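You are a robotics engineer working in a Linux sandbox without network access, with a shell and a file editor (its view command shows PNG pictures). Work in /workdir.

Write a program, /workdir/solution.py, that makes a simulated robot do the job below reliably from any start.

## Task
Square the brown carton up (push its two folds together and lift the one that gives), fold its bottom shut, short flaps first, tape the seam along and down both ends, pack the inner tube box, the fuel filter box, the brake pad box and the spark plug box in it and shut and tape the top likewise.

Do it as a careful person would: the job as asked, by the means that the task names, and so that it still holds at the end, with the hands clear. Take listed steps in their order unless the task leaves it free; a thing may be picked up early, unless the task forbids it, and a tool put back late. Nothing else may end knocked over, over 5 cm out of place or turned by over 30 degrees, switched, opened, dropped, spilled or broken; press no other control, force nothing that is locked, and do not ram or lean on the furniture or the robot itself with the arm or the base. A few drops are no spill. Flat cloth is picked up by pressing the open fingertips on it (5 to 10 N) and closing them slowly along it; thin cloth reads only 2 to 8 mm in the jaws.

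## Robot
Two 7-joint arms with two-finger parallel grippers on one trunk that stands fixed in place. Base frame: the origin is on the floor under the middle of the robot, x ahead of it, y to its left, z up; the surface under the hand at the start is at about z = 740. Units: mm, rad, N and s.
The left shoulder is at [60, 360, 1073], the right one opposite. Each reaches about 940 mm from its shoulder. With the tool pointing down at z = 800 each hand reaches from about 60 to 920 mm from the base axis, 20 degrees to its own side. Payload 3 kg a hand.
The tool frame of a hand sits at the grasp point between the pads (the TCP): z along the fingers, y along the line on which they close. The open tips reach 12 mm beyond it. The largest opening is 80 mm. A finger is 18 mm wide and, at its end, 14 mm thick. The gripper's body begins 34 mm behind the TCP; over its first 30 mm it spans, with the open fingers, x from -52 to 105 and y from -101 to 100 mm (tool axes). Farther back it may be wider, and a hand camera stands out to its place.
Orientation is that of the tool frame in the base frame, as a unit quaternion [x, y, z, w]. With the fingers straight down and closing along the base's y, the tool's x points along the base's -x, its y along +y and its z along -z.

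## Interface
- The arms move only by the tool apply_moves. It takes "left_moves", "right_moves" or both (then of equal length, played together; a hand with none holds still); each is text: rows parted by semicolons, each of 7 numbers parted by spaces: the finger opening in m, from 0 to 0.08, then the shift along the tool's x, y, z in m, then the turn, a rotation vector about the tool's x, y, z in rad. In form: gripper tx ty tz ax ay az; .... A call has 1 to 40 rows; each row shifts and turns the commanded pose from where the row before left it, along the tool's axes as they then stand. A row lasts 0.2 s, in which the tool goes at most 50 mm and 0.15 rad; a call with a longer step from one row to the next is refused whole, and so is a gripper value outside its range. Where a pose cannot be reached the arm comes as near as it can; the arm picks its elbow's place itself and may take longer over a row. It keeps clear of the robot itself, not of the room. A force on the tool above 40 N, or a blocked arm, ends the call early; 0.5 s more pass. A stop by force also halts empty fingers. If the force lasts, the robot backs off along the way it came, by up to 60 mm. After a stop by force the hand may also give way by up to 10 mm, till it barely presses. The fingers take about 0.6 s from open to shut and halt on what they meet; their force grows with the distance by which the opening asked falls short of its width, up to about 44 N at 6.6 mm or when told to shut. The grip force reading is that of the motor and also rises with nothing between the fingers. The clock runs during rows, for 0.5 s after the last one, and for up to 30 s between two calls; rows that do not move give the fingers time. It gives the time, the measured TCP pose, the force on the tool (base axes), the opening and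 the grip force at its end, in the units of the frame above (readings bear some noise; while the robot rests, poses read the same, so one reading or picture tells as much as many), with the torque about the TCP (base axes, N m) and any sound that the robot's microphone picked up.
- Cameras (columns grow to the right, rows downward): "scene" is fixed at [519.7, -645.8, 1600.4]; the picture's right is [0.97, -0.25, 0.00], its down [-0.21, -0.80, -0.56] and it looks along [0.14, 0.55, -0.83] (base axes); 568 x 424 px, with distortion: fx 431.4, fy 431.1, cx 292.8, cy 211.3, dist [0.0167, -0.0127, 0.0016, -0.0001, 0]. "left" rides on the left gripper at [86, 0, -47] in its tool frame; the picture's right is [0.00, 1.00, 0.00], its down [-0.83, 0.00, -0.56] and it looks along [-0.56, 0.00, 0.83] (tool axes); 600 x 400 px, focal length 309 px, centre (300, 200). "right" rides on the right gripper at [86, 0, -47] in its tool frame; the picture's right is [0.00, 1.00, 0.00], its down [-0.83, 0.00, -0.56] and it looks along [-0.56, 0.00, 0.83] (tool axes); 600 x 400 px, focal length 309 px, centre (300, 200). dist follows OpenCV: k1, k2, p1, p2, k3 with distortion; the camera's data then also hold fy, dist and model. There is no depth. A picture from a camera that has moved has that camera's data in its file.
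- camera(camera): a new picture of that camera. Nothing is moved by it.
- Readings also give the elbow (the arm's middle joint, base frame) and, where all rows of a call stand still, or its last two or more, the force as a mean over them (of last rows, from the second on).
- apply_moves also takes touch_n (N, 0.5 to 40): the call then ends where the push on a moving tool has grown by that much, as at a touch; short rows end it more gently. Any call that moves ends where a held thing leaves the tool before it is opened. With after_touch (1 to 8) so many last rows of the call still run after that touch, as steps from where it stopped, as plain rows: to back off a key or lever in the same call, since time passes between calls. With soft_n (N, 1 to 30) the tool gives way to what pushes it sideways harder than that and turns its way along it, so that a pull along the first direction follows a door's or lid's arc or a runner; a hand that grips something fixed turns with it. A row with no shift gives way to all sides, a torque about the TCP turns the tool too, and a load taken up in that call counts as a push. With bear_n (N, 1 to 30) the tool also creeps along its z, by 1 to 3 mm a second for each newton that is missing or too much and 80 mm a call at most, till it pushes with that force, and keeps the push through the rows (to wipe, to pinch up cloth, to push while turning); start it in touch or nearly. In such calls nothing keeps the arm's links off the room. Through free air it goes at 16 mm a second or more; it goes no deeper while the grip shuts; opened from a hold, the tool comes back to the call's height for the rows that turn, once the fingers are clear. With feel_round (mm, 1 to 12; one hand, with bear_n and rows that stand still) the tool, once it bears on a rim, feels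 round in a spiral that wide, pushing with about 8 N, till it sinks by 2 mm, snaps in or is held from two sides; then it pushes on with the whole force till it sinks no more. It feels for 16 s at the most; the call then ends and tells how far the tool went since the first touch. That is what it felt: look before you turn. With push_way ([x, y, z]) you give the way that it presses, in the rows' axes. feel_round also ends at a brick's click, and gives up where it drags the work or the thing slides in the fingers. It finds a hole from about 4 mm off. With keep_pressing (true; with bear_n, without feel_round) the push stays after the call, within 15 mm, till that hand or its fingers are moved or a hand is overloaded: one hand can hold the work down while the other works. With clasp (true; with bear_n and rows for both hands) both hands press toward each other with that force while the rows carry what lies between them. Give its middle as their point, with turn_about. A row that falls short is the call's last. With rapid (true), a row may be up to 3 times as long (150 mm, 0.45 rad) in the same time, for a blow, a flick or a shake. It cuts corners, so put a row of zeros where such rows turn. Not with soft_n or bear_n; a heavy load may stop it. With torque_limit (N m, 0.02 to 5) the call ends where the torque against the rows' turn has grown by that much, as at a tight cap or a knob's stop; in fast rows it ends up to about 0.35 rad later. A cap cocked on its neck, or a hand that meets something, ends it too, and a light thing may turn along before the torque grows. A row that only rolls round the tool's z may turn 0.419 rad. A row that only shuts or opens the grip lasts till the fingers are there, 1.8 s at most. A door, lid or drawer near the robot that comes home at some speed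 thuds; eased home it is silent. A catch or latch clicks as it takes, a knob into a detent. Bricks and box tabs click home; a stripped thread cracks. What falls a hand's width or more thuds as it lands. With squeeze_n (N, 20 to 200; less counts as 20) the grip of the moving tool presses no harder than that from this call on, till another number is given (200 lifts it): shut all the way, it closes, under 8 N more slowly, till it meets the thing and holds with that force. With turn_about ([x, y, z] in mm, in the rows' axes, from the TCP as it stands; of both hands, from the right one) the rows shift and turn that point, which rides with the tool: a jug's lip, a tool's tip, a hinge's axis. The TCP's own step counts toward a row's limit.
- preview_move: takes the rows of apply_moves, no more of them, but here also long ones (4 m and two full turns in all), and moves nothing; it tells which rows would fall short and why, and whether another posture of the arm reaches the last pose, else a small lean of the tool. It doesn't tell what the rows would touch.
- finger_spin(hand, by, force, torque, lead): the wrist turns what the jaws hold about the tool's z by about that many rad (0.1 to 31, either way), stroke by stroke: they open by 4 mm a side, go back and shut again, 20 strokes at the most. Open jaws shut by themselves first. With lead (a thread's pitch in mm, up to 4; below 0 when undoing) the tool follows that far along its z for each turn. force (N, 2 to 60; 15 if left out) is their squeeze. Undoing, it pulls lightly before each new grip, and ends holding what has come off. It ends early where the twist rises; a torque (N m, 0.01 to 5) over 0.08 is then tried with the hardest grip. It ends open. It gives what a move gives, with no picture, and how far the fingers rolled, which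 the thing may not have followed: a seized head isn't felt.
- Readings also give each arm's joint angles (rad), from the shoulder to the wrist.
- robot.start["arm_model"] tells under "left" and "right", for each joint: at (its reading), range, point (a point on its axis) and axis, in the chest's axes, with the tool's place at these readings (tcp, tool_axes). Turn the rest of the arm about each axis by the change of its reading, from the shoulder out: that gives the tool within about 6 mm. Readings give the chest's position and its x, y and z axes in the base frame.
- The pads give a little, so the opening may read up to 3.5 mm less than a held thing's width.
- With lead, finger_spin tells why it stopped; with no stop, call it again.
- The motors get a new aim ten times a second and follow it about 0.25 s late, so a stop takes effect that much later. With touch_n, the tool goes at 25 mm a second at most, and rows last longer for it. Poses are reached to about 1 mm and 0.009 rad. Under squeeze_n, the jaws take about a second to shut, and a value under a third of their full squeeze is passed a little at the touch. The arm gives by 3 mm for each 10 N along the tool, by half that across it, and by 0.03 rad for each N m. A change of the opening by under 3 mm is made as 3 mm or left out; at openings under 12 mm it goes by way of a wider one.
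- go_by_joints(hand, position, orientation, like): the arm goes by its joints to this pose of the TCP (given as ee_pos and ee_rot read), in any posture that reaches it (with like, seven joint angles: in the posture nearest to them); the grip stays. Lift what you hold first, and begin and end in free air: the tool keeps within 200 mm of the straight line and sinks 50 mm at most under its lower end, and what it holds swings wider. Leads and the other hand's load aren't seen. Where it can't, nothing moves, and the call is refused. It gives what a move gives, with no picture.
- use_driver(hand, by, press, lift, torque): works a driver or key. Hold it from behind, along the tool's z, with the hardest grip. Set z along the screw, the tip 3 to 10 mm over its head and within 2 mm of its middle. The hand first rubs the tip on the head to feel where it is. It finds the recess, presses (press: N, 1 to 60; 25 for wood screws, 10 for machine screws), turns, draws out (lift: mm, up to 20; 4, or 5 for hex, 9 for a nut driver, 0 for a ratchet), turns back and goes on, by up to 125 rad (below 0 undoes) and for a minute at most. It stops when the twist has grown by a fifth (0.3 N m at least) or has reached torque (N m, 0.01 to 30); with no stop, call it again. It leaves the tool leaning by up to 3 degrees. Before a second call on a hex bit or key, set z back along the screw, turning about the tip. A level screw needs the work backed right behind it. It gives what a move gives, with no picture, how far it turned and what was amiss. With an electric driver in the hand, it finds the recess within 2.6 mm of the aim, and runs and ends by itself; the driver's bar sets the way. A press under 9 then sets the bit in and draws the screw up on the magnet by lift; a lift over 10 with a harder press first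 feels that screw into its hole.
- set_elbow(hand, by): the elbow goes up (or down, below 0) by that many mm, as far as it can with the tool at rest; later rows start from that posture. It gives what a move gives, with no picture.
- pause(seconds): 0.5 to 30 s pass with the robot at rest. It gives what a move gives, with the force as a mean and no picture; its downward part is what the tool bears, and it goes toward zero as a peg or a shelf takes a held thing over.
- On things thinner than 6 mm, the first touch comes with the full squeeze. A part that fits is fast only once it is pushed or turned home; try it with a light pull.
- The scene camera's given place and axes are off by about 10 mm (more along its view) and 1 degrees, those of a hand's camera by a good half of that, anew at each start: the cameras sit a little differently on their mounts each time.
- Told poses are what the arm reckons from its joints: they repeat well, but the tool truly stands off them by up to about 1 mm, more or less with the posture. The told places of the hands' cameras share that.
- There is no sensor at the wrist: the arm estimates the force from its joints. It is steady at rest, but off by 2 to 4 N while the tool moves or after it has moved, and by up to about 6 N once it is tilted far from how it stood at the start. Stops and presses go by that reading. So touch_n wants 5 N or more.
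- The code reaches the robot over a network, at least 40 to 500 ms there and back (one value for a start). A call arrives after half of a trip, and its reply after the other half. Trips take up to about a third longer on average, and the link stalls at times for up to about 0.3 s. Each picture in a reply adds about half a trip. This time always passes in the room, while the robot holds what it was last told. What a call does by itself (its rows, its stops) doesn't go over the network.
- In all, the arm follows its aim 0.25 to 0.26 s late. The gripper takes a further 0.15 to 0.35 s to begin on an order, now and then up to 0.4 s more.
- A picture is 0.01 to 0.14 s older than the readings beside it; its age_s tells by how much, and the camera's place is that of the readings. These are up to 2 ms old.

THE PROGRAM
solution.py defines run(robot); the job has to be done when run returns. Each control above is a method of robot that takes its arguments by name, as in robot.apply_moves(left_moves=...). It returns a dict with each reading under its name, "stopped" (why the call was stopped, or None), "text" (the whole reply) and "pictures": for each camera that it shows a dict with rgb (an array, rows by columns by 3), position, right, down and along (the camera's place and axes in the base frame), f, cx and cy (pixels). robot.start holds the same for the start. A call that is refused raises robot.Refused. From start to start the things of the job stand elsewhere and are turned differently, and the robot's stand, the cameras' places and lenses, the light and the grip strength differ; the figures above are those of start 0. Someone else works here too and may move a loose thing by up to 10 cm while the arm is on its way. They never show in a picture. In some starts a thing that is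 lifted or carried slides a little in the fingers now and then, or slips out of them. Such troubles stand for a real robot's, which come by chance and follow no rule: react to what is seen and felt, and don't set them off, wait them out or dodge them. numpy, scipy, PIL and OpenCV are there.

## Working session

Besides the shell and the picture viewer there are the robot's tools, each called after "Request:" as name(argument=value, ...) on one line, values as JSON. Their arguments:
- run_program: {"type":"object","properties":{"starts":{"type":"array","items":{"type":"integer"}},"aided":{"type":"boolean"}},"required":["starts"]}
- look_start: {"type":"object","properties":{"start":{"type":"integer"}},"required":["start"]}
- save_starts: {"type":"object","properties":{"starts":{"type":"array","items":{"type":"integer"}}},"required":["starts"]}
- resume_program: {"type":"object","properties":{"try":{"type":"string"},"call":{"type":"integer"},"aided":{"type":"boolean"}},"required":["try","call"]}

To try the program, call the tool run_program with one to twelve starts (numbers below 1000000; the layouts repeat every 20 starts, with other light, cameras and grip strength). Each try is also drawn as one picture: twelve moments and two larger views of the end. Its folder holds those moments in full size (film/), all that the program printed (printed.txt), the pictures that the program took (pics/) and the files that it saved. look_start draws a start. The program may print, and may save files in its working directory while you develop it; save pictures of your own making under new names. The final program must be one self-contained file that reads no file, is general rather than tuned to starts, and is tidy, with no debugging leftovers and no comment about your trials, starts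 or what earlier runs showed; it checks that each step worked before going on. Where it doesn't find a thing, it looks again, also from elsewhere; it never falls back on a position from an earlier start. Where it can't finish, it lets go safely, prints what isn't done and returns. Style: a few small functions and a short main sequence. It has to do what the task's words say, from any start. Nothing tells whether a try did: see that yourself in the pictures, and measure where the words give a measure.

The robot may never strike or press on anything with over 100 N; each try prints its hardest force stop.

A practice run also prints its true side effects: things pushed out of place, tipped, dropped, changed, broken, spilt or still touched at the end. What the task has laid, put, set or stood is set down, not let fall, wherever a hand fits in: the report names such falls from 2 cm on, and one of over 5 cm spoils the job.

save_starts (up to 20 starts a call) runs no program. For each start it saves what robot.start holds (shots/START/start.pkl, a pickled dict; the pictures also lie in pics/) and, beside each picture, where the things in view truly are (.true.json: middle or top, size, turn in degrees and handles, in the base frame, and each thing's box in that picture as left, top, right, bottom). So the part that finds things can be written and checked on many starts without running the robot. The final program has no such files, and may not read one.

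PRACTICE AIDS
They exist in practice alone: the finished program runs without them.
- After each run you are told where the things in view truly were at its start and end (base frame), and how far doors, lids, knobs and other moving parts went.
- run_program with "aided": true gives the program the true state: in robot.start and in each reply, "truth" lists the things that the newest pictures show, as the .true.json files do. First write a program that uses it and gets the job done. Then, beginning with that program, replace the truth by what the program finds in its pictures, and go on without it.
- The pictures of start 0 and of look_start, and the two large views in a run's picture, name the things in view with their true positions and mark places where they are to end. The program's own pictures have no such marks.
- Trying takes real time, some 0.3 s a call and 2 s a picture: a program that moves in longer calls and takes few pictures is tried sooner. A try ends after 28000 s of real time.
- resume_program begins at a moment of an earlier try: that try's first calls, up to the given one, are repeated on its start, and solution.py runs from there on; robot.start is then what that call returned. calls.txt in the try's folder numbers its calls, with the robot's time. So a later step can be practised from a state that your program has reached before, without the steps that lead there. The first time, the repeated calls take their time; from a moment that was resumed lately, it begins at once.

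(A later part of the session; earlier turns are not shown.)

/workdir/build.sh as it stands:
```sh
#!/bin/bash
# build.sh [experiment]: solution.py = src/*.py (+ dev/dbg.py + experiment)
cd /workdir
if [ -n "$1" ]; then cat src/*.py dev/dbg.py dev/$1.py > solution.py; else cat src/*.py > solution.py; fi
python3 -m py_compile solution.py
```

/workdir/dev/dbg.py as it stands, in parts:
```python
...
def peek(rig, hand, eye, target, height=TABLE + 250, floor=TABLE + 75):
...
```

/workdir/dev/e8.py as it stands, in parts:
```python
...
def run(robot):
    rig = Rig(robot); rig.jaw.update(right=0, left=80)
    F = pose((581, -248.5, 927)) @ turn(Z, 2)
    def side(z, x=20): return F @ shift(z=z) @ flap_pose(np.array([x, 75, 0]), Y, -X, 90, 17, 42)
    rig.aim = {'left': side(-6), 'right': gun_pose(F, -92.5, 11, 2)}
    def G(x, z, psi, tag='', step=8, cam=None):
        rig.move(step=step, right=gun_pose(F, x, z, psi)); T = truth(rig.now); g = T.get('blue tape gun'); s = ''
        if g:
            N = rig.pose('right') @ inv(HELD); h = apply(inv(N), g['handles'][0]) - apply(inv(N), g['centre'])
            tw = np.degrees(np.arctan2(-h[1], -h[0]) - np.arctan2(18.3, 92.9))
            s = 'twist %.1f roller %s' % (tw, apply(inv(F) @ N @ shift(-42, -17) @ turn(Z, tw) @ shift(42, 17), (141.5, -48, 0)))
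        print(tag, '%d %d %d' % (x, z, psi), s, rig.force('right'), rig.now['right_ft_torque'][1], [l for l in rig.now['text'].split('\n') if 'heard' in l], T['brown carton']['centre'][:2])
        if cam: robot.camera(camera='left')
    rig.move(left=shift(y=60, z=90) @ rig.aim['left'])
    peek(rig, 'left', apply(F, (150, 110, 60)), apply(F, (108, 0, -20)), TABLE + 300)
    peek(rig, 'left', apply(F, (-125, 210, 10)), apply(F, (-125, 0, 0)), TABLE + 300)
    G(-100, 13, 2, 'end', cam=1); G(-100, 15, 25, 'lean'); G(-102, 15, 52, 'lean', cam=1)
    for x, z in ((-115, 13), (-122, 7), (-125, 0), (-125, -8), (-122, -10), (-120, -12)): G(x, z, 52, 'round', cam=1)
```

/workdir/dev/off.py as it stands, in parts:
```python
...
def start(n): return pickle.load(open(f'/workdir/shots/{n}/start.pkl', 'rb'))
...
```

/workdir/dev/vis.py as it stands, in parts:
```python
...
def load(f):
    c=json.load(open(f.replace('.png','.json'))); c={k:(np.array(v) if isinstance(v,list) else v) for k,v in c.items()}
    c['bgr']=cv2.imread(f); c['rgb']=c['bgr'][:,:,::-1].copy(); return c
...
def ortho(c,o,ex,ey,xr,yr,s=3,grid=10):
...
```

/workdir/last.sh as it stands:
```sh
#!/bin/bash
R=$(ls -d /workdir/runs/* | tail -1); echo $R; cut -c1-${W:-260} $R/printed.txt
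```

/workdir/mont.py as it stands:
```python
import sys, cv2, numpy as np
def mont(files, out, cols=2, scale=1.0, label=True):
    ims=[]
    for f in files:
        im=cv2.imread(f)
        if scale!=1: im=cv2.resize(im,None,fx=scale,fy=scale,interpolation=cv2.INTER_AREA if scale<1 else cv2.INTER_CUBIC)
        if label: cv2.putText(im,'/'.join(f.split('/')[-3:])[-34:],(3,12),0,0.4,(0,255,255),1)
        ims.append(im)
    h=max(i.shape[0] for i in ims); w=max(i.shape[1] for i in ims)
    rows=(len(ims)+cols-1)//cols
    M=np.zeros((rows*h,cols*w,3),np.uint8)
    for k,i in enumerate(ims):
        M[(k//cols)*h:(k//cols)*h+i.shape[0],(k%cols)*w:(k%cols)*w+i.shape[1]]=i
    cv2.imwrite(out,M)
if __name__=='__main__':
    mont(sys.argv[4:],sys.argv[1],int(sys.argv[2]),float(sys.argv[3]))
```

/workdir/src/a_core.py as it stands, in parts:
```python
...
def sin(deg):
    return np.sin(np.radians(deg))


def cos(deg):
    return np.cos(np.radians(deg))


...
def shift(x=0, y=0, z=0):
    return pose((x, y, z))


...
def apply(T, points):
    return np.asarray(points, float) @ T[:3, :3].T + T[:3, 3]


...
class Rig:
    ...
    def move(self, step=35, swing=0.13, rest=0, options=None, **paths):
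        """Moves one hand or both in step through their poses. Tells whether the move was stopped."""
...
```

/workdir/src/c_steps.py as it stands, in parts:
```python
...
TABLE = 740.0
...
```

View /workdir/v/a.png

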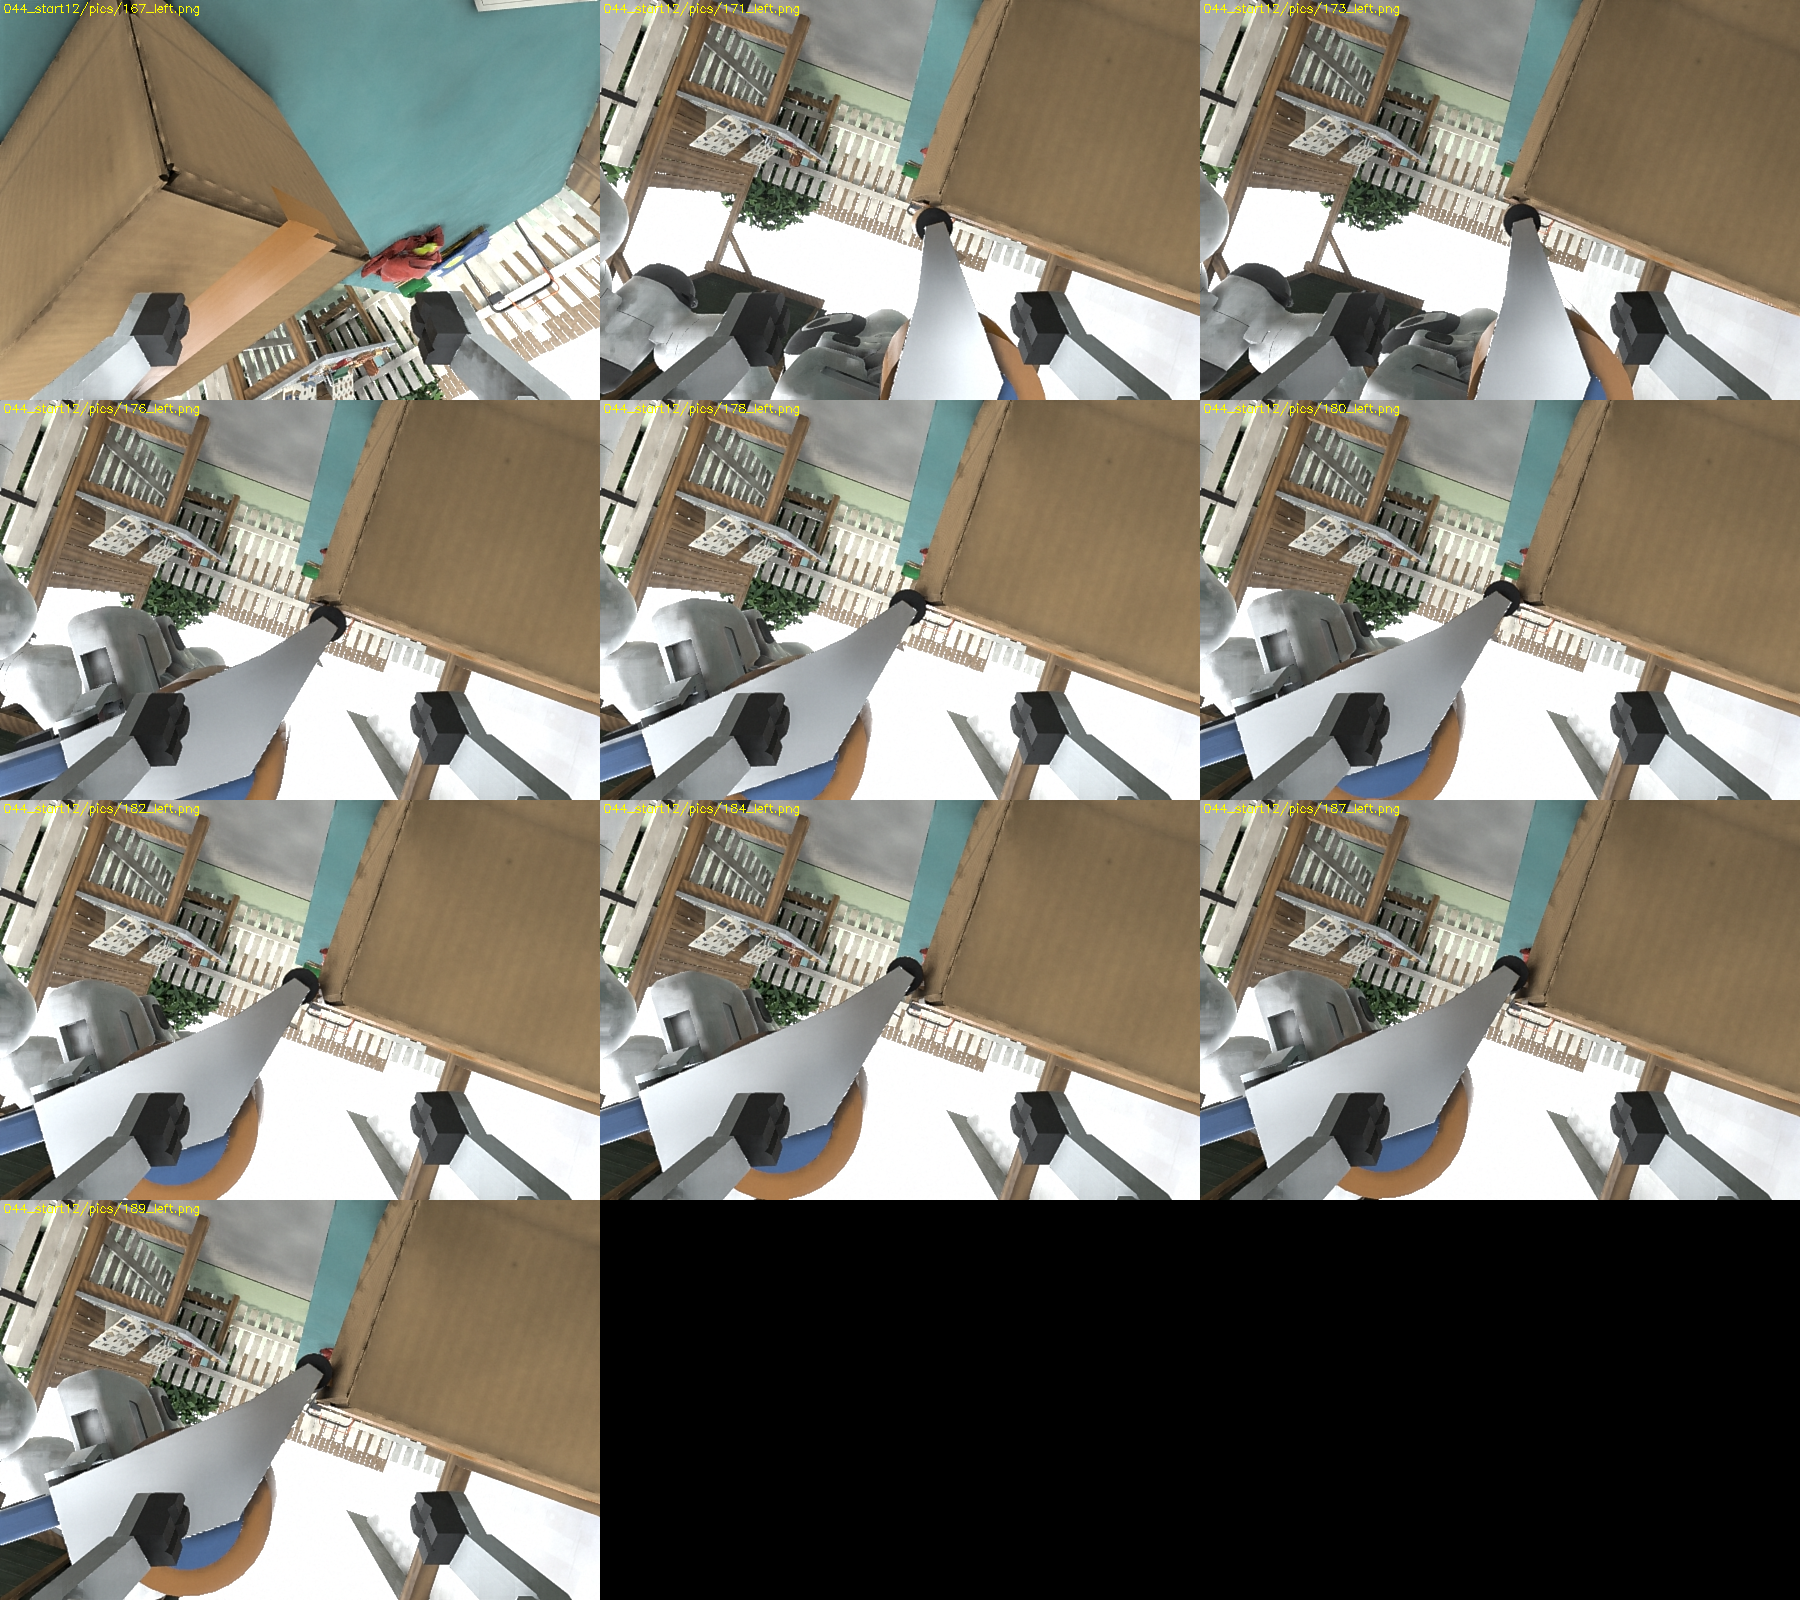

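```bash
cd /workdir && python3 - <<'EOF'
s=open('dev/e8.py').read()
s=s[:s.index("    rig.move(left=shift(y=60, z=90)")]+'''    rig.move(step=5, left=side(-9))
    G(-102, 14, 2, 'end'); G(-102, 16, 25, 'lean'); G(-104, 15, 52, 'lean')
    for x, z in ((-115, 13), (-123, 7), (-128, 0), (-128, -14), (-123, -16), (-120, -18), (-119, -25), (-119, -35), (-119, -45), (-119, -55)): G(x, z, 52, 'round')
    for psi in (46, 40, 34, 28, 22, 16): G(-119, -55, psi, 'cut')
    for x in (-125, -135, -145, -160, -190): G(x, -55, 20, 'away')
    G(-190, 30, 30, 'up')
    rig.move(left=shift(y=60, z=90) @ rig.aim['left'])
    rig.move(right=shift(y=-250, z=30) @ rig.aim['right'])
    peek(rig, 'left', apply(F, (190, 120, 70)), apply(F, (108, 0, -30)), TABLE + 300)
    peek(rig, 'left', apply(F, (-220, 100, 40)), apply(F, (-108, 0, -30)), TABLE + 300)
    peek(rig, 'left', (740, -200, 1080), (965, -202, 873), TABLE + 340)
'''
open('dev/e8.py','w').write(s)
EOF
./build.sh e8
```

```text
(no output)
```

Request:
resume_program(try="039_start12", call=133, aided=true)

```text
start 12: the program ran to its end; ended at 272 s after 38 calls; force stops 0; side effects: pc gun is still touched; picture: runs/045_start12/film.png
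truly, at the start (base frame, mm): brown carton middle [626.0, -163.0, 742.0], turned -88.0 degrees; inner tube box middle [749.0, 35.0, 762.0], turned 157.0 degrees; brown carton inside top [577.0, -165.0, 818.0], turned -88.0 degrees; fuel filter box middle [789.0, 131.0, 760.0], turned 7.0 degrees; brake pad box middle [557.0, 145.0, 751.0], turned -106.0 degrees; spark plug box middle [561.0, 24.0, 753.0], turned 146.0 degrees; brown carton back bottom flap middle [537.0, -316.0, 751.0], turned to 0.0 degrees (shut 90.0, open 0.0); brown carton right bottom flap middle [542.0, -346.0, 744.0], turned to -0.0 degrees (shut 90.0, open 0.0); brown carton back wall middle [631.0, -313.0, 751.0], turned to 178.0 degrees (shut 90.0, open 0.0); brown carton right wall middle [632.0, -344.0, 744.0], turned to 2.0 degrees (shut 90.0, open 0.0); brown carton front bottom flap middle [532.0, -167.0, 742.0], turned to 0.0 degrees (shut 90.0, open 0.0); brown carton back top flap middle [725.0, -310.0, 751.0], turned to 0.0 degrees (shut 90.0, open 0.0); brown carton right top flap middle [722.0, -340.0, 744.0], turned to -0.0 degrees (shut 90.0, open 0.0); brown carton left bottom flap middle [535.0, -136.0, 748.0], turned to 0.0 degrees (shut 90.0, open 0.0); brown carton left wall middle [625.0, -133.0, 748.0], turned to 2.0 degrees (shut 90.0, open 0.0); blue tape gun middle [673.0, -565.0, 769.0], turned 20.0 degrees
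truly, at the end (base frame, mm): brown carton middle [583.0, -168.0, 871.0], turned -175.0 degrees; inner tube box middle [749.0, 35.0, 762.0], turned 157.0 degrees; brown carton inside top [590.0, -245.0, 921.0], turned -175.0 degrees; fuel filter box middle [789.0, 131.0, 760.0], turned 7.0 degrees; brake pad box middle [557.0, 145.0, 751.0], turned -106.0 degrees; blue tape gun middle [364.0, -508.0, 1133.0], turned 0.0 degrees; brown carton left bottom flap middle [656.0, -238.0, 923.0], turned to 90.0 degrees (shut 90.0, open 0.0); brown carton left wall middle [694.0, -236.0, 871.0], turned to 88.2 degrees (shut 90.0, open 0.0); brown carton front bottom flap middle [586.0, -206.0, 927.0], turned to 90.3 degrees (shut 90.0, open 0.0); leaflet middle [965.0, -202.0, 873.0], turned -82.0 degrees; brown carton back bottom flap middle [589.0, -284.0, 927.0], turned to 90.3 degrees (shut 90.0, open 0.0); brown carton left top flap middle [694.0, -236.0, 782.0], turned to 0.0 degrees (shut 90.0, open 0.0); brown carton back wall middle [592.0, -322.0, 871.0], turned to 91.8 degrees (shut 90.0, open 0.0); brown carton right bottom flap middle [519.0, -252.0, 923.0], turned to 90.0 degrees (shut 90.0, open 0.0); brown carton back top flap middle [592.0, -321.0, 778.0], turned to 0.9 degrees (shut 90.0, open 0.0); brown carton right wall middle [481.0, -255.0, 871.0], turned to 88.2 degrees (shut 90.0, open 0.0)
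truly, parts that move: brown carton back bottom flap turns from 90 (shut) to 0 (open) degrees: 0 at the start, 0 to 90.3 on the way, 90.3 at the end; brown carton right bottom flap turns from 90 (shut) to 0 (open) degrees: -0 at the start, -0 to 90 on the way, 90 at the end; brown carton back wall turns from 90 (shut) to 0 (open) degrees: 178 at the start, 91.8 to 178 on the way, 91.8 at the end; brown carton right wall turns from 90 (shut) to 0 (open) degrees: 2 at the start, 2 to 88.2 on the way, 88.2 at the end; brown carton front bottom flap turns from 90 (shut) to 0 (open) degrees: 0 at the start, 0 to 90.3 on the way, 90.3 at the end; brown carton back top flap turns from 90 (shut) to 0 (open) degrees: 0 at the start, 0 to 1 on the way, 0.9 at the end; brown carton right top flap turns from 90 (shut) to 0 (open) degrees: -0 at the start, -0 to -0 on the way, 0 at the end; brown carton left bottom flap turns from 90 (shut) to 0 (open) degrees: 0 at the start, 0 to 90.3 on the way, 90 at the end
 [] [579.0, -171.0]
lean -104 15 52 twist -0.7 roller [-103.8   -1.5   14.3] [ 2.2  1.4 -0.4] -0.13 [] [579.0, -171.0]
round -115 13 52 twist -0.3 roller [-116.5   -1.6   10.1] [ 0.2  2.2 -2.4] 0.19 [] [579.0, -171.0]
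round -123 7 52 twist -0.7 roller [-124.2   -2.2    4.2] [ 2.   2.5 -3.4] 0.08 [] [579.0, -171.0]
round -128 0 52 twist -0.8 roller [-129.6   -2.6   -2.6] [ 1.7  1.9 -2.9] 0.27 [] [579.0, -171.0]
round -128 -14 52 twist -0.5 roller [-129.1   -2.5  -16.1] [ 1.4  2.3 -4. ] 0.19 [] [579.0, -171.0]
round -123 -16 52 twist -0.9 roller [-126.6   -1.9  -19.4] [-2.3  1.6 -2.9] 0.54 [] [579.0, -171.0]
round -120 -18 52 twist -0.7 roller [-124.2   -2.2  -21.9] [-3.9  1.4 -1.8] 0.68 ['heard: rip'] [580.0, -171.0]
round -119 -25 52 twist -0.4 roller [-123.1   -1.8  -28.3] [-4.   1.4 -2.2] 0.73 [] [580.0, -171.0]
round -119 -35 52 twist -1.3 roller [-125.    -2.   -40.3] [-2.4  1.5 -0.7] 0.52 ['heard: rip'] [580.0, -171.0]
round -119 -45 52 twist -0.9 roller [-123.9   -1.7  -48.9] [-2.7  1.7 -1.6] 0.49 [] [580.0, -171.0]
round -119 -55 52 twist -0.4 roller [-122.5   -1.9  -58.4] [-3.7  2.4 -0.9] 0.44 [] [580.0, -172.0]
cut -119 -55 46 twist -0.9 roller [-123.5   -1.9  -59.2] [-3.   2.1 -4.1] 0.78 [] [580.0, -172.0]
cut -119 -55 40 twist -0.6 roller [-123.1   -2.3  -58.3] [-3.2  1.8 -5.1] 0.91 ['heard: snap'] [580.0, -171.0]
cut -119 -55 34 twist -1.2 roller [-125.9   -2.2  -57. ] [-7.8  0.3 -0.4] 0.56 [] [582.0, -171.0]
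cut -119 -55 28 twist -1.5 roller [-130.3    0.1  -55.8] [-13.1   0.2   6.8] 1.12 [] [583.0, -170.0]
cut -119 -55 22 twist -2.7 roller [-136.     1.   -53.9] [-17.2   0.1  14.8] 1.02 [] [585.0, -171.0]
cut -119 -55 16 twist -5.9 roller [-145.9    2.1  -49.5] [-18.1   1.4  27.4] 0.9 [] [586.0, -171.0]
away -125 -55 20 twist -5.4 roller [-143.8   -1.   -56.6] [-4.4  1.3  2.5] 0.34 [] [586.0, -171.0]
away -135 -55 20 twist -1.1 roller [-136.6   -2.6  -57. ] [ 3.7  2.3 -4.3] 0.17 [] [586.0, -171.0]
away -145 -55 20 twist -1.6 roller [-148.    -2.5  -56.8] [ 2.   1.6 -5. ] 0.19 [] [586.0, -171.0]
away -160 -55 20 twist -1.0 roller [-161.8   -1.9  -56.1] [ 2.6  1.1 -3.1] 0.13 [] [586.0, -171.0]
away -190 -55 20 twist -1.0 roller [-191.7   -2.6  -55.9] [ 2.8  2.  -3.5] 0.24 [] [585.0, -171.0]
up -190 30 30 twist -1.4 roller [-193.    -0.9   28.1] [ 1.9  1.7 -5.9] 0.1 [] [585.0, -171.0]
      travel left ease 0.30 best 0.55 [ 0.1  1.1  1.1  0.9 -0.6  1.  -1.7]
      travel left ease 0.57 best -9.00 None
      travel left ease 0.44 best -9.00 None
```

```bash
cd /workdir && R=$(ls -d runs/* | tail -1); ./last.sh | head -16; python3 mont.py v/a.png 2 1.4 $R/pics/*_left.png
```

```text
/workdir/runs/045_start12
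end -102 14 2 twist -0.7 roller [-105.1   -0.8   15.6] [3.3 2.5 3.9] 0.04 [] [579.0, -171.0]
lean -102 16 25 twist -0.6 roller [-104.    -1.5   15.4] [1.3 1.7 2.3] -0.16 [] [579.0, -171.0]
lean -104 15 52 twist -0.7 roller [-103.8   -1.5   14.3] [ 2.2  1.4 -0.4] -0.13 [] [579.0, -171.0]
round -115 13 52 twist -0.3 roller [-116.5   -1.6   10.1] [ 0.2  2.2 -2.4] 0.19 [] [579.0, -171.0]
round -123 7 52 twist -0.7 roller [-124.2   -2.2    4.2] [ 2.   2.5 -3.4] 0.08 [] [579.0, -171.0]
round -128 0 52 twist -0.8 roller [-129.6   -2.6   -2.6] [ 1.7  1.9 -2.9] 0.27 [] [579.0, -171.0]
round -128 -14 52 twist -0.5 roller [-129.1   -2.5  -16.1] [ 1.4  2.3 -4. ] 0.19 [] [579.0, -171.0]
round -123 -16 52 twist -0.9 roller [-126.6   -1.9  -19.4] [-2.3  1.6 -2.9] 0.54 [] [579.0, -171.0]
round -120 -18 52 twist -0.7 roller [-124.2   -2.2  -21.9] [-3.9  1.4 -1.8] 0.68 ['heard: rip'] [580.0, -171.0]
round -119 -25 52 twist -0.4 roller [-123.1   -1.8  -28.3] [-4.   1.4 -2.2] 0.73 [] [580.0, -171.0]
round -119 -35 52 twist -1.3 roller [-125.    -2.   -40.3] [-2.4  1.5 -0.7] 0.52 ['heard: rip'] [580.0, -171.0]
round -119 -45 52 twist -0.9 roller [-123.9   -1.7  -48.9] [-2.7  1.7 -1.6] 0.49 [] [580.0, -171.0]
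round -119 -55 52 twist -0.4 roller [-122.5   -1.9  -58.4] [-3.7  2.4 -0.9] 0.44 [] [580.0, -172.0]
cut -119 -55 46 twist -0.9 roller [-123.5   -1.9  -59.2] [-3.   2.1 -4.1] 0.78 [] [580.0, -172.0]
cut -119 -55 40 twist -0.6 roller [-123.1   -2.3  -58.3] [-3.2  1.8 -5.1] 0.91 ['heard: snap'] [580.0, -171.0]
```

View /workdir/v/a.png

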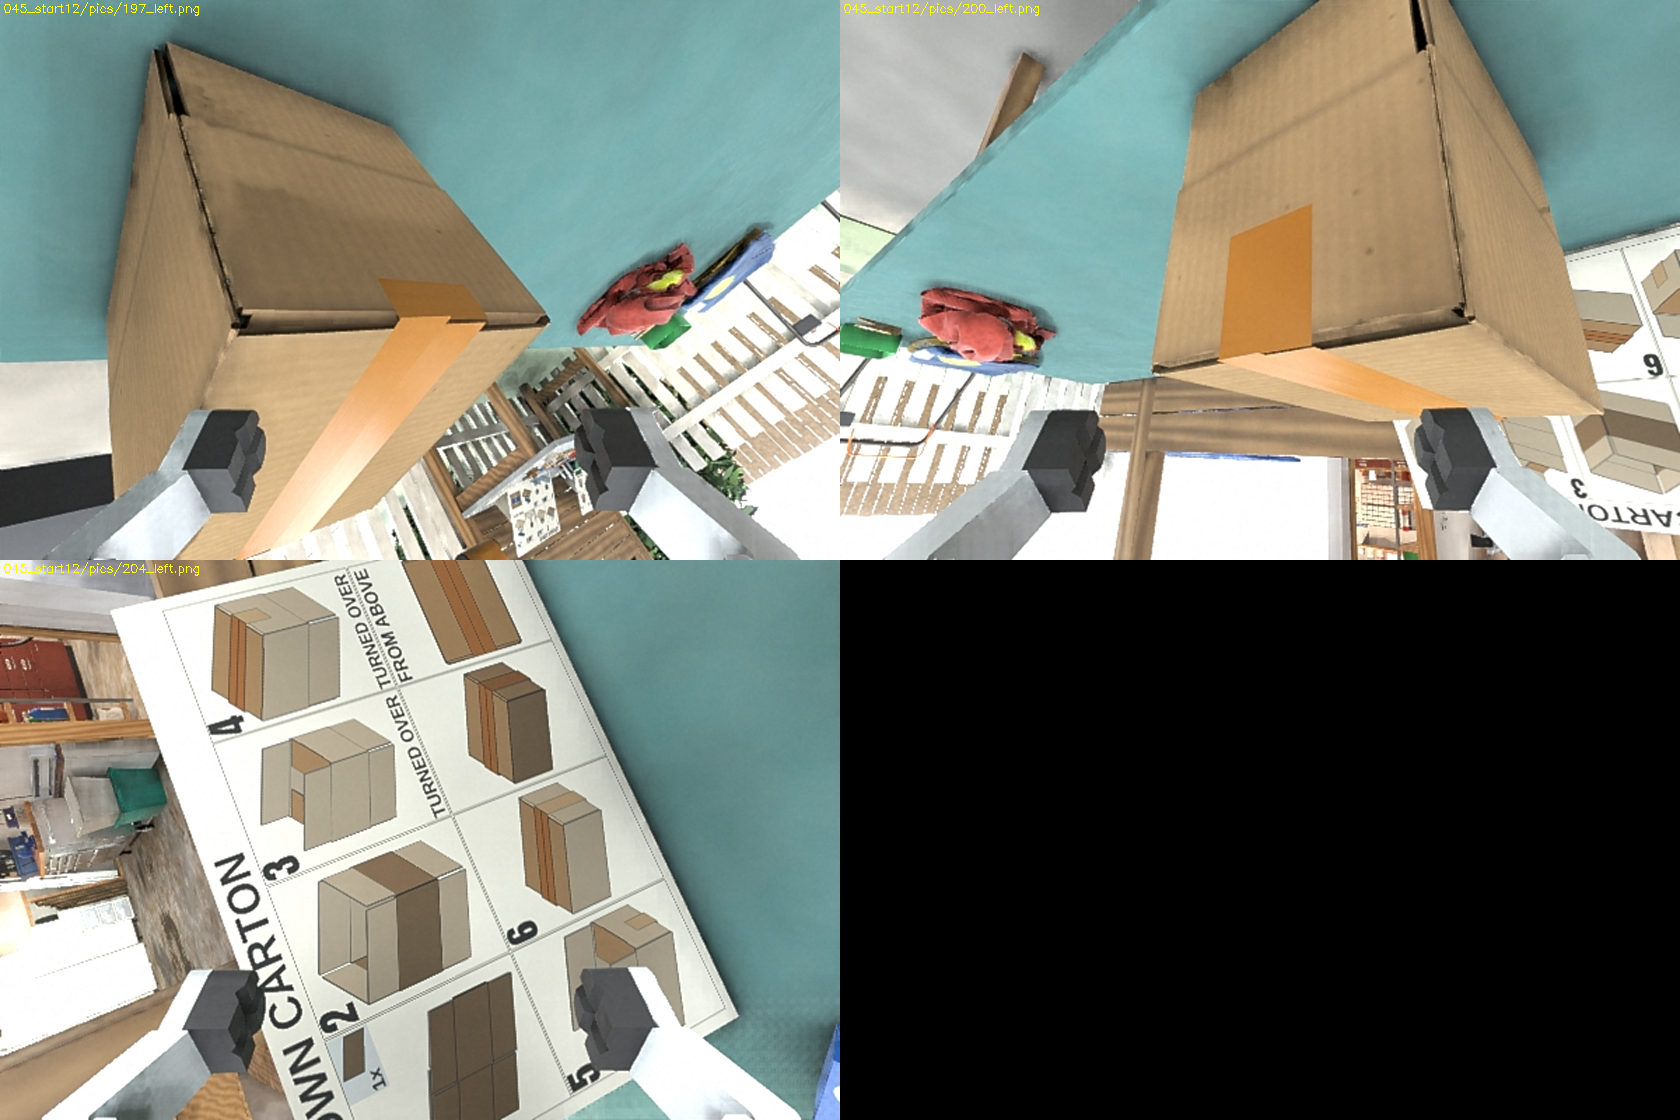

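```bash
cd /workdir
cat > dev/v2.py <<'EOF'
import sys,glob; sys.path.insert(0,'dev')
from vis import *
ims=[]
for n in range(20):
    acc=None
    for cam in ('left','right','scene'):
        c=load(f'shots/{n}/pics/000_{cam}.png')
    c=load(f'shots/{n}/pics/000_scene.png')
    im=ortho(c,(0,0,740),(0,-1,0),(1,0,0),(-450,950),(200,1200),0.28,0)
    th={}
    for f in glob.glob(f'shots/{n}/pics/*.true.json'):
        for t in json.load(open(f))['things']: th[t['name']]=t
    def px(p): return (int((-p[1]+450)*0.28),int((1200-p[0])*0.28))
    def box(cx,cy,l,w,yaw,col):
        a=np.radians(yaw); u=np.array([np.cos(a),np.sin(a)]); v=np.array([-u[1],u[0]])
        P=[np.array([cx,cy])+i*l/2*u+j*w/2*v for i,j in((1,1),(1,-1),(-1,-1),(-1,1))]
        cv2.polylines(im,[np.array([px(p) for p in P])],True,col,1)
    s=''
    for k,t in th.items():
        if k=='brown carton':
            a=np.radians(t['yaw']); c0=np.array(t['centre'][:2])+75*np.array([np.cos(a),np.sin(a)])
            box(*c0,360,261,t['yaw'],(0,0,255)); s+=' C(%d,%d,%d)'%(*c0,t['yaw']+90)
        elif not k.startswith('brown'):
            box(*t['centre'][:2],*t['size'][:2],t['yaw'],(0,255,255)); s+=' %s(%d,%d,%d)'%(k[:4],*t['centre'][:2],t['yaw'])
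    print(n,s)
    cv2.putText(im,str(n),(3,15),0,0.6,(255,255,255),2)
    ims.append(im)
cv2.imwrite('v/a.png',np.vstack([np.hstack(ims[i:i+5]) for i in range(0,20,5)]))
EOF
python3 dev/v2.py
```

```text
0  C(620,-280,0) inne(756,-29,101) fuel(791,84,-21) brak(574,94,46) spar(586,-43,57)
1  C(674,-189,31) inne(682,72,164) fuel(777,184,27) brak(548,164,-5) spar(489,73,83) blue(661,-525,30)
2  C(523,-140,-3) inne(639,152,21) fuel(365,144,107) brak(503,235,24) spar(467,138,-35) leaf(869,-82,-101)
3  C(577,-394,0) inne(779,-122,-40) fuel(542,-20,-177) brak(653,-117,27) spar(763,21,177)
4  C(607,-258,5) inne(624,131,-30) fuel(740,121,-82) brak(500,89,144) spar(480,-20,87)
5  inne(607,112,-155) fuel(492,211,97) brak(426,116,-5) spar(665,220,-109)
6  C(717,-188,3) inne(866,85,176) fuel(720,100,-127) brak(622,67,5) spar(524,110,-86)
7  C(570,-180,0) inne(735,93,92) fuel(600,110,-1) brak(640,206,-86) spar(414,139,104) leaf(939,-180,-90) blue(594,-486,10)
8  inne(816,94,85) fuel(615,119,-64) brak(497,138,109) spar(685,23,-12) blue(669,-520,22)
9  C(614,-288,-22) inne(664,-17,33) fuel(734,89,160) brak(603,100,-180) spar(540,-21,-165) blue(708,-596,-13) leaf(910,-186,-97)
10  C(620,-280,0) inne(700,-20,-1) fuel(735,79,42) brak(497,11,-62) spar(633,127,-4)
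11  C(636,-338,-1) inne(611,-56,-63) fuel(752,-12,-83) brak(481,16,33) spar(504,-85,-136)
12  C(628,-237,2) inne(749,35,157) fuel(789,131,7) brak(557,145,-106) spar(561,24,146) blue(673,-565,20)
13  C(634,-185,-14) inne(439,186,-142) fuel(673,94,19) brak(552,185,64) spar(451,54,-61) blue(630,-457,5)
14  C(660,-286,12) inne(742,-41,-15) fuel(592,31,165) brak(691,73,-71) spar(567,-56,-166)
15  C(486,-241,-2) inne(646,38,-24) fuel(334,-54,-93) brak(456,28,3) spar(322,76,-84) blue(490,-554,24)
16  C(623,-264,5) inne(651,13,-57) fuel(792,56,-23) brak(494,59,91) spar(462,-93,-87)
17  C(594,-278,-25) inne(744,17,-138) fuel(727,128,-89) brak(518,109,-81) spar(623,77,177) blue(677,-539,32)
18  C(591,-317,-18) inne(657,-48,0) fuel(575,88,-90) brak(457,29,-13) spar(536,-63,-166) blue(602,-591,-2)
19  C(449,-214,5) inne(587,81,37) fuel(709,84,158) brak(472,186,-71) spar(416,82,135)
```

View /workdir/v/a.png

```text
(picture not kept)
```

```bash
cd /workdir && cat dev/off.py dev/m1.py && python3 -c "
import pickle;s=pickle.load(open('shots/0/start.pkl','rb'));print(s.keys());print(s['arm_model']['right'])
import numpy as np
for n in range(20):
    s=pickle.load(open(f'shots/{n}/start.pkl','rb'));print(n,np.round(s['chest position']),np.round(s['left_ee_pos']),np.round(s['right_ee_pos']),np.round(s['left_ee_rot'],2),np.round(s['right_ee_rot'],2),np.round(s['pictures']['scene']['position']))
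"
```

```text
import glob, pickle, time
for f in sorted(glob.glob('/workdir/src/*.py')): exec(open(f).read())
np.set_printoptions(precision=2, suppress=True, linewidth=220)
def start(n): return pickle.load(open(f'/workdir/shots/{n}/start.pkl', 'rb'))
S0 = start(0); ARM = {h: Arm(S0, h) for h in HANDS}
Q0 = {h: np.array(S0[h + '_joint angles']) for h in HANDS}
def best(h, path, tries=20):
    arm = ARM[h]; rng = np.random.default_rng(0); found = []; b = (-9, None, None)
    for seed in rng.uniform([-1.2, -0.3, -1.2, 1, -2, 0.2, -3.6], [1.2, 1.2, 1.2, 2.8, 2, 2.5, 2], (tries, 7)):
        q = arm.solve(path[0], seed)
        if q is not None and all(np.abs(q - o).max() > 0.25 for o in found):
            found.append(q); e, q1 = arm.follow(q, path[1:])
            if e > b[0]: b = (e, q, q1)
    return b
exec(open('/workdir/dev/off.py').read())
import sys
from multiprocessing import Pool
def cp(middle, spot, squeeze, lean, rise):
    top = X * sin(lean) + Z * cos(lean)
    return {h: middle @ tool((spot[0], s * (SHORT / 2 + CARD - squeeze), spot[1]), -s * Y * cos(rise) - top * sin(rise), top, at=(9, 0, 12)) for h, s in SIDE.items()}
def short(x, y, yaw, h, end, cam):
    F = pose((x, y, 927)) @ turn(Z, yaw)
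    return [F @ flap_pose(np.array([end * 105, 0, -3.5]), end * X, cam * Y * cos(15) + end * X * sin(15), a, r, 15) for a, r in ((-15, 58), (60, 48), (135, 36))]
def long_(x, y, yaw, h, cam):
    F = pose((x, y, 927)) @ turn(Z, yaw); s = SIDE[h]
    return [F @ flap_pose(np.array([0, s * 75, 0]), s * Y, cam * X, a, r, 15) for a, r in ((-15, 58), (60, 48), (90, 50))]
def flip(x, y, yaw, h, lean):
    return [cp(pose((x, y, TABLE + 108.5 * cos(a) + 130.5 * sin(a) + 8)) @ turn(Z, yaw) @ turn(Y, a), (0, 45), 0, lean, 14)[h] for a in (0, 30, 60, 90)]
def job(k):
    x, y = k; o = []
    for h, p in (('left', short(x, y, 0, 'left', -1, 1)), ('left', short(x, y, 0, 'left', -1, -1)), ('right', short(x, y, 0, 'right', 1, 1)), ('right', short(x, y, 0, 'right', 1, -1)),
                 ('left', long_(x, y, 0, 'left', -1)), ('right', long_(x, y, 0, 'right', -1)),
                 ('left', flip(x, y, 0, 'left', -70)), ('right', flip(x, y, 0, 'right', -70)), ('left', flip(x, y, 0, 'left', -45)), ('right', flip(x, y, 0, 'right', -45))):
        o.append(max(-1, best(h, p, 12)[0]))
    return k, np.array(o)
print('        sL+  sL-  sR+  sR-   lL   lR  f70L f70R f45L f45R')
with Pool(2) as P:
    for k, o in P.map(job, [(x, y) for x in (420, 500, 580, 660) for y in (-100, -200, -300, -400)]): print(k, o)
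dict_keys(['stopped', 'text', 'time', 'left_ee_pos', 'left_ee_rot', 'left_contact_force', 'left_ft_torque', 'left_gripper_width', 'left_grasp_force', 'left_joint angles', 'left_elbow', 'right_ee_pos', 'right_ee_rot', 'right_contact_force', 'right_ft_torque', 'right_gripper_width', 'right_grasp_force', 'right_joint angles', 'right_elbow', 'chest position', 'chest axes', 'pictures', 'arm_model'])
{'at': [0.12619, -0.26965, 0.12654, 2.62079, 0.04747, 0.78906, 0.2152], 'range': [[-2.86234, 2.86234], [-1.72788, 1.72788], [-2.86234, 2.86234], [0.10472, 3.03687], [-2.86234, 2.86234], [-0.57596, 3.12414], [-3.64774, 2.07694]], 'point': [[60.0, -360.0, 0.0], [60.0, -360.0, 0.0], [-23.5, -370.6, 304.6], [53.4, -350.3, 326.4], [375.6, -276.0, 114.3], [375.6, -276.0, 114.3], [461.5, -257.3, 7.3]], 'axis': [[0.0, 0.0, 1.0], [-0.1258, 0.9921, 0.0], [-0.2643, -0.0335, 0.9639], [-0.2456, 0.9688, -0.0336], [0.6933, 0.1513, -0.7046], [-0.2131, 0.977, 0.0001], [-0.0001, 0.0, -1.0]], 'slides': [False, False, False, False, False, False, False], 'tcp': [461.5, -257.3, -92.7], 'tool_axes': [[-1.0, 0.0005, 0.0001], [0.0005, 1.0, 0.0], [-0.0001, 0.0, -1.0]]}
0 [  -0.   -0. 1073.] [ 608.  156. 1021.] [ 462. -257.  980.] [0. 1. 0. 0.] [0. 1. 0. 0.] [ 520. -646. 1600.]
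1 [  -0.   -0. 1073.] [511. 200. 973.] [ 501. -212. 1012.] [ 0.  1.  0. -0.] [0. 1. 0. 0.] [   19. -1191.  1928.]
2 [   0.   -0. 1073.] [ 522.  293. 1048.] [ 624. -172. 1044.] [-0.  1.  0.  0.] [0. 1. 0. 0.] [  98. -605. 1406.]
3 [  -0.    0. 1073.] [626.  44. 980.] [ 396. -331.  980.] [0. 1. 0. 0.] [0. 1. 0. 0.] [ 428. -960. 1371.]
4 [  -0.   -0. 1073.] [ 592.  114. 1021.] [ 555. -330. 1044.] [0. 1. 0. 0.] [0. 1. 0. 0.] [  221. -1022.  1620.]
5 [  -0.   -0. 1073.] [ 630.  228. 1031.] [ 507. -160. 1051.] [0. 1. 0. 0.] [0. 1. 0. 0.] [ 559. -704. 1481.]
6 [   0.   -0. 1073.] [632. 260. 988.] [ 524. -230. 1070.] [0. 1. 0. 0.] [0. 1. 0. 0.] [   80. -1194.  1888.]
7 [   0.   -0. 1073.] [ 510.  231. 1049.] [ 623. -205. 1070.] [0. 1. 0. 0.] [-0.  1.  0.  0.] [ 108. 1232. 1748.]
8 [  -0.    0. 1073.] [406. 598. 982.] [ 604. -319. 1076.] [ 0.  1.  0. -0.] [0. 1. 0. 0.] [ 234. -751. 1385.]
9 [   0.   -0. 1073.] [606. 195. 991.] [ 568. -379. 1027.] [0. 1. 0. 0.] [0. 1. 0. 0.] [ 440.   38. 1725.]
10 [  -0.    0. 1073.] [ 478.   80. 1060.] [ 424. -330. 1016.] [0. 1. 0. 0.] [ 0.  1. -0.  0.] [ 300. -803. 1436.]
11 [   0.   -0. 1073.] [527.  37. 979.] [ 488. -338. 1042.] [0. 1. 0. 0.] [-0.  1. -0.  0.] [ 349. -872. 1440.]
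12 [  -0.    0. 1073.] [ 628.  229. 1068.] [ 542. -331. 1028.] [-0.  1.  0.  0.] [-0.  1.  0.  0.] [ 605. -805. 1378.]
13 [  -0.   -0. 1073.] [495. 214. 997.] [ 535. -235.  990.] [0. 1. 0. 0.] [0. 1. 0. 0.] [ 243. -787. 1351.]
14 [   0.   -0. 1073.] [ 560.  121. 1052.] [ 402. -337.  991.] [0. 1. 0. 0.] [-0.  1.  0.  0.] [ 376. -818. 1339.]
15 [  -0.    0. 1073.] [ 407.   51. 1073.] [ 523. -330. 1076.] [ 0.  1. -0.  0.] [0. 1. 0. 0.] [-172. -922. 1659.]
16 [   0.    0. 1073.] [480.  66. 974.] [ 454. -296. 1024.] [0. 1. 0. 0.] [ 0.  1.  0. -0.] [ 213. -794. 1372.]
17 [  -0.   -0. 1073.] [514. 122. 995.] [ 576. -364.  980.] [ 0.  1.  0. -0.] [0. 1. 0. 0.] [ 330.    7. 1690.]
18 [   0.   -0. 1073.] [ 478.   84. 1079.] [ 502. -400. 1005.] [0. 1. 0. 0.] [-0.  1.  0.  0.] [ 384. -122. 1757.]
19 [   0.    0. 1073.] [ 563.  193. 1040.] [ 457. -304.  994.] [0. 1. 0. 0.] [0. 1. 0. 0.] [ 119. -624. 1507.]
```

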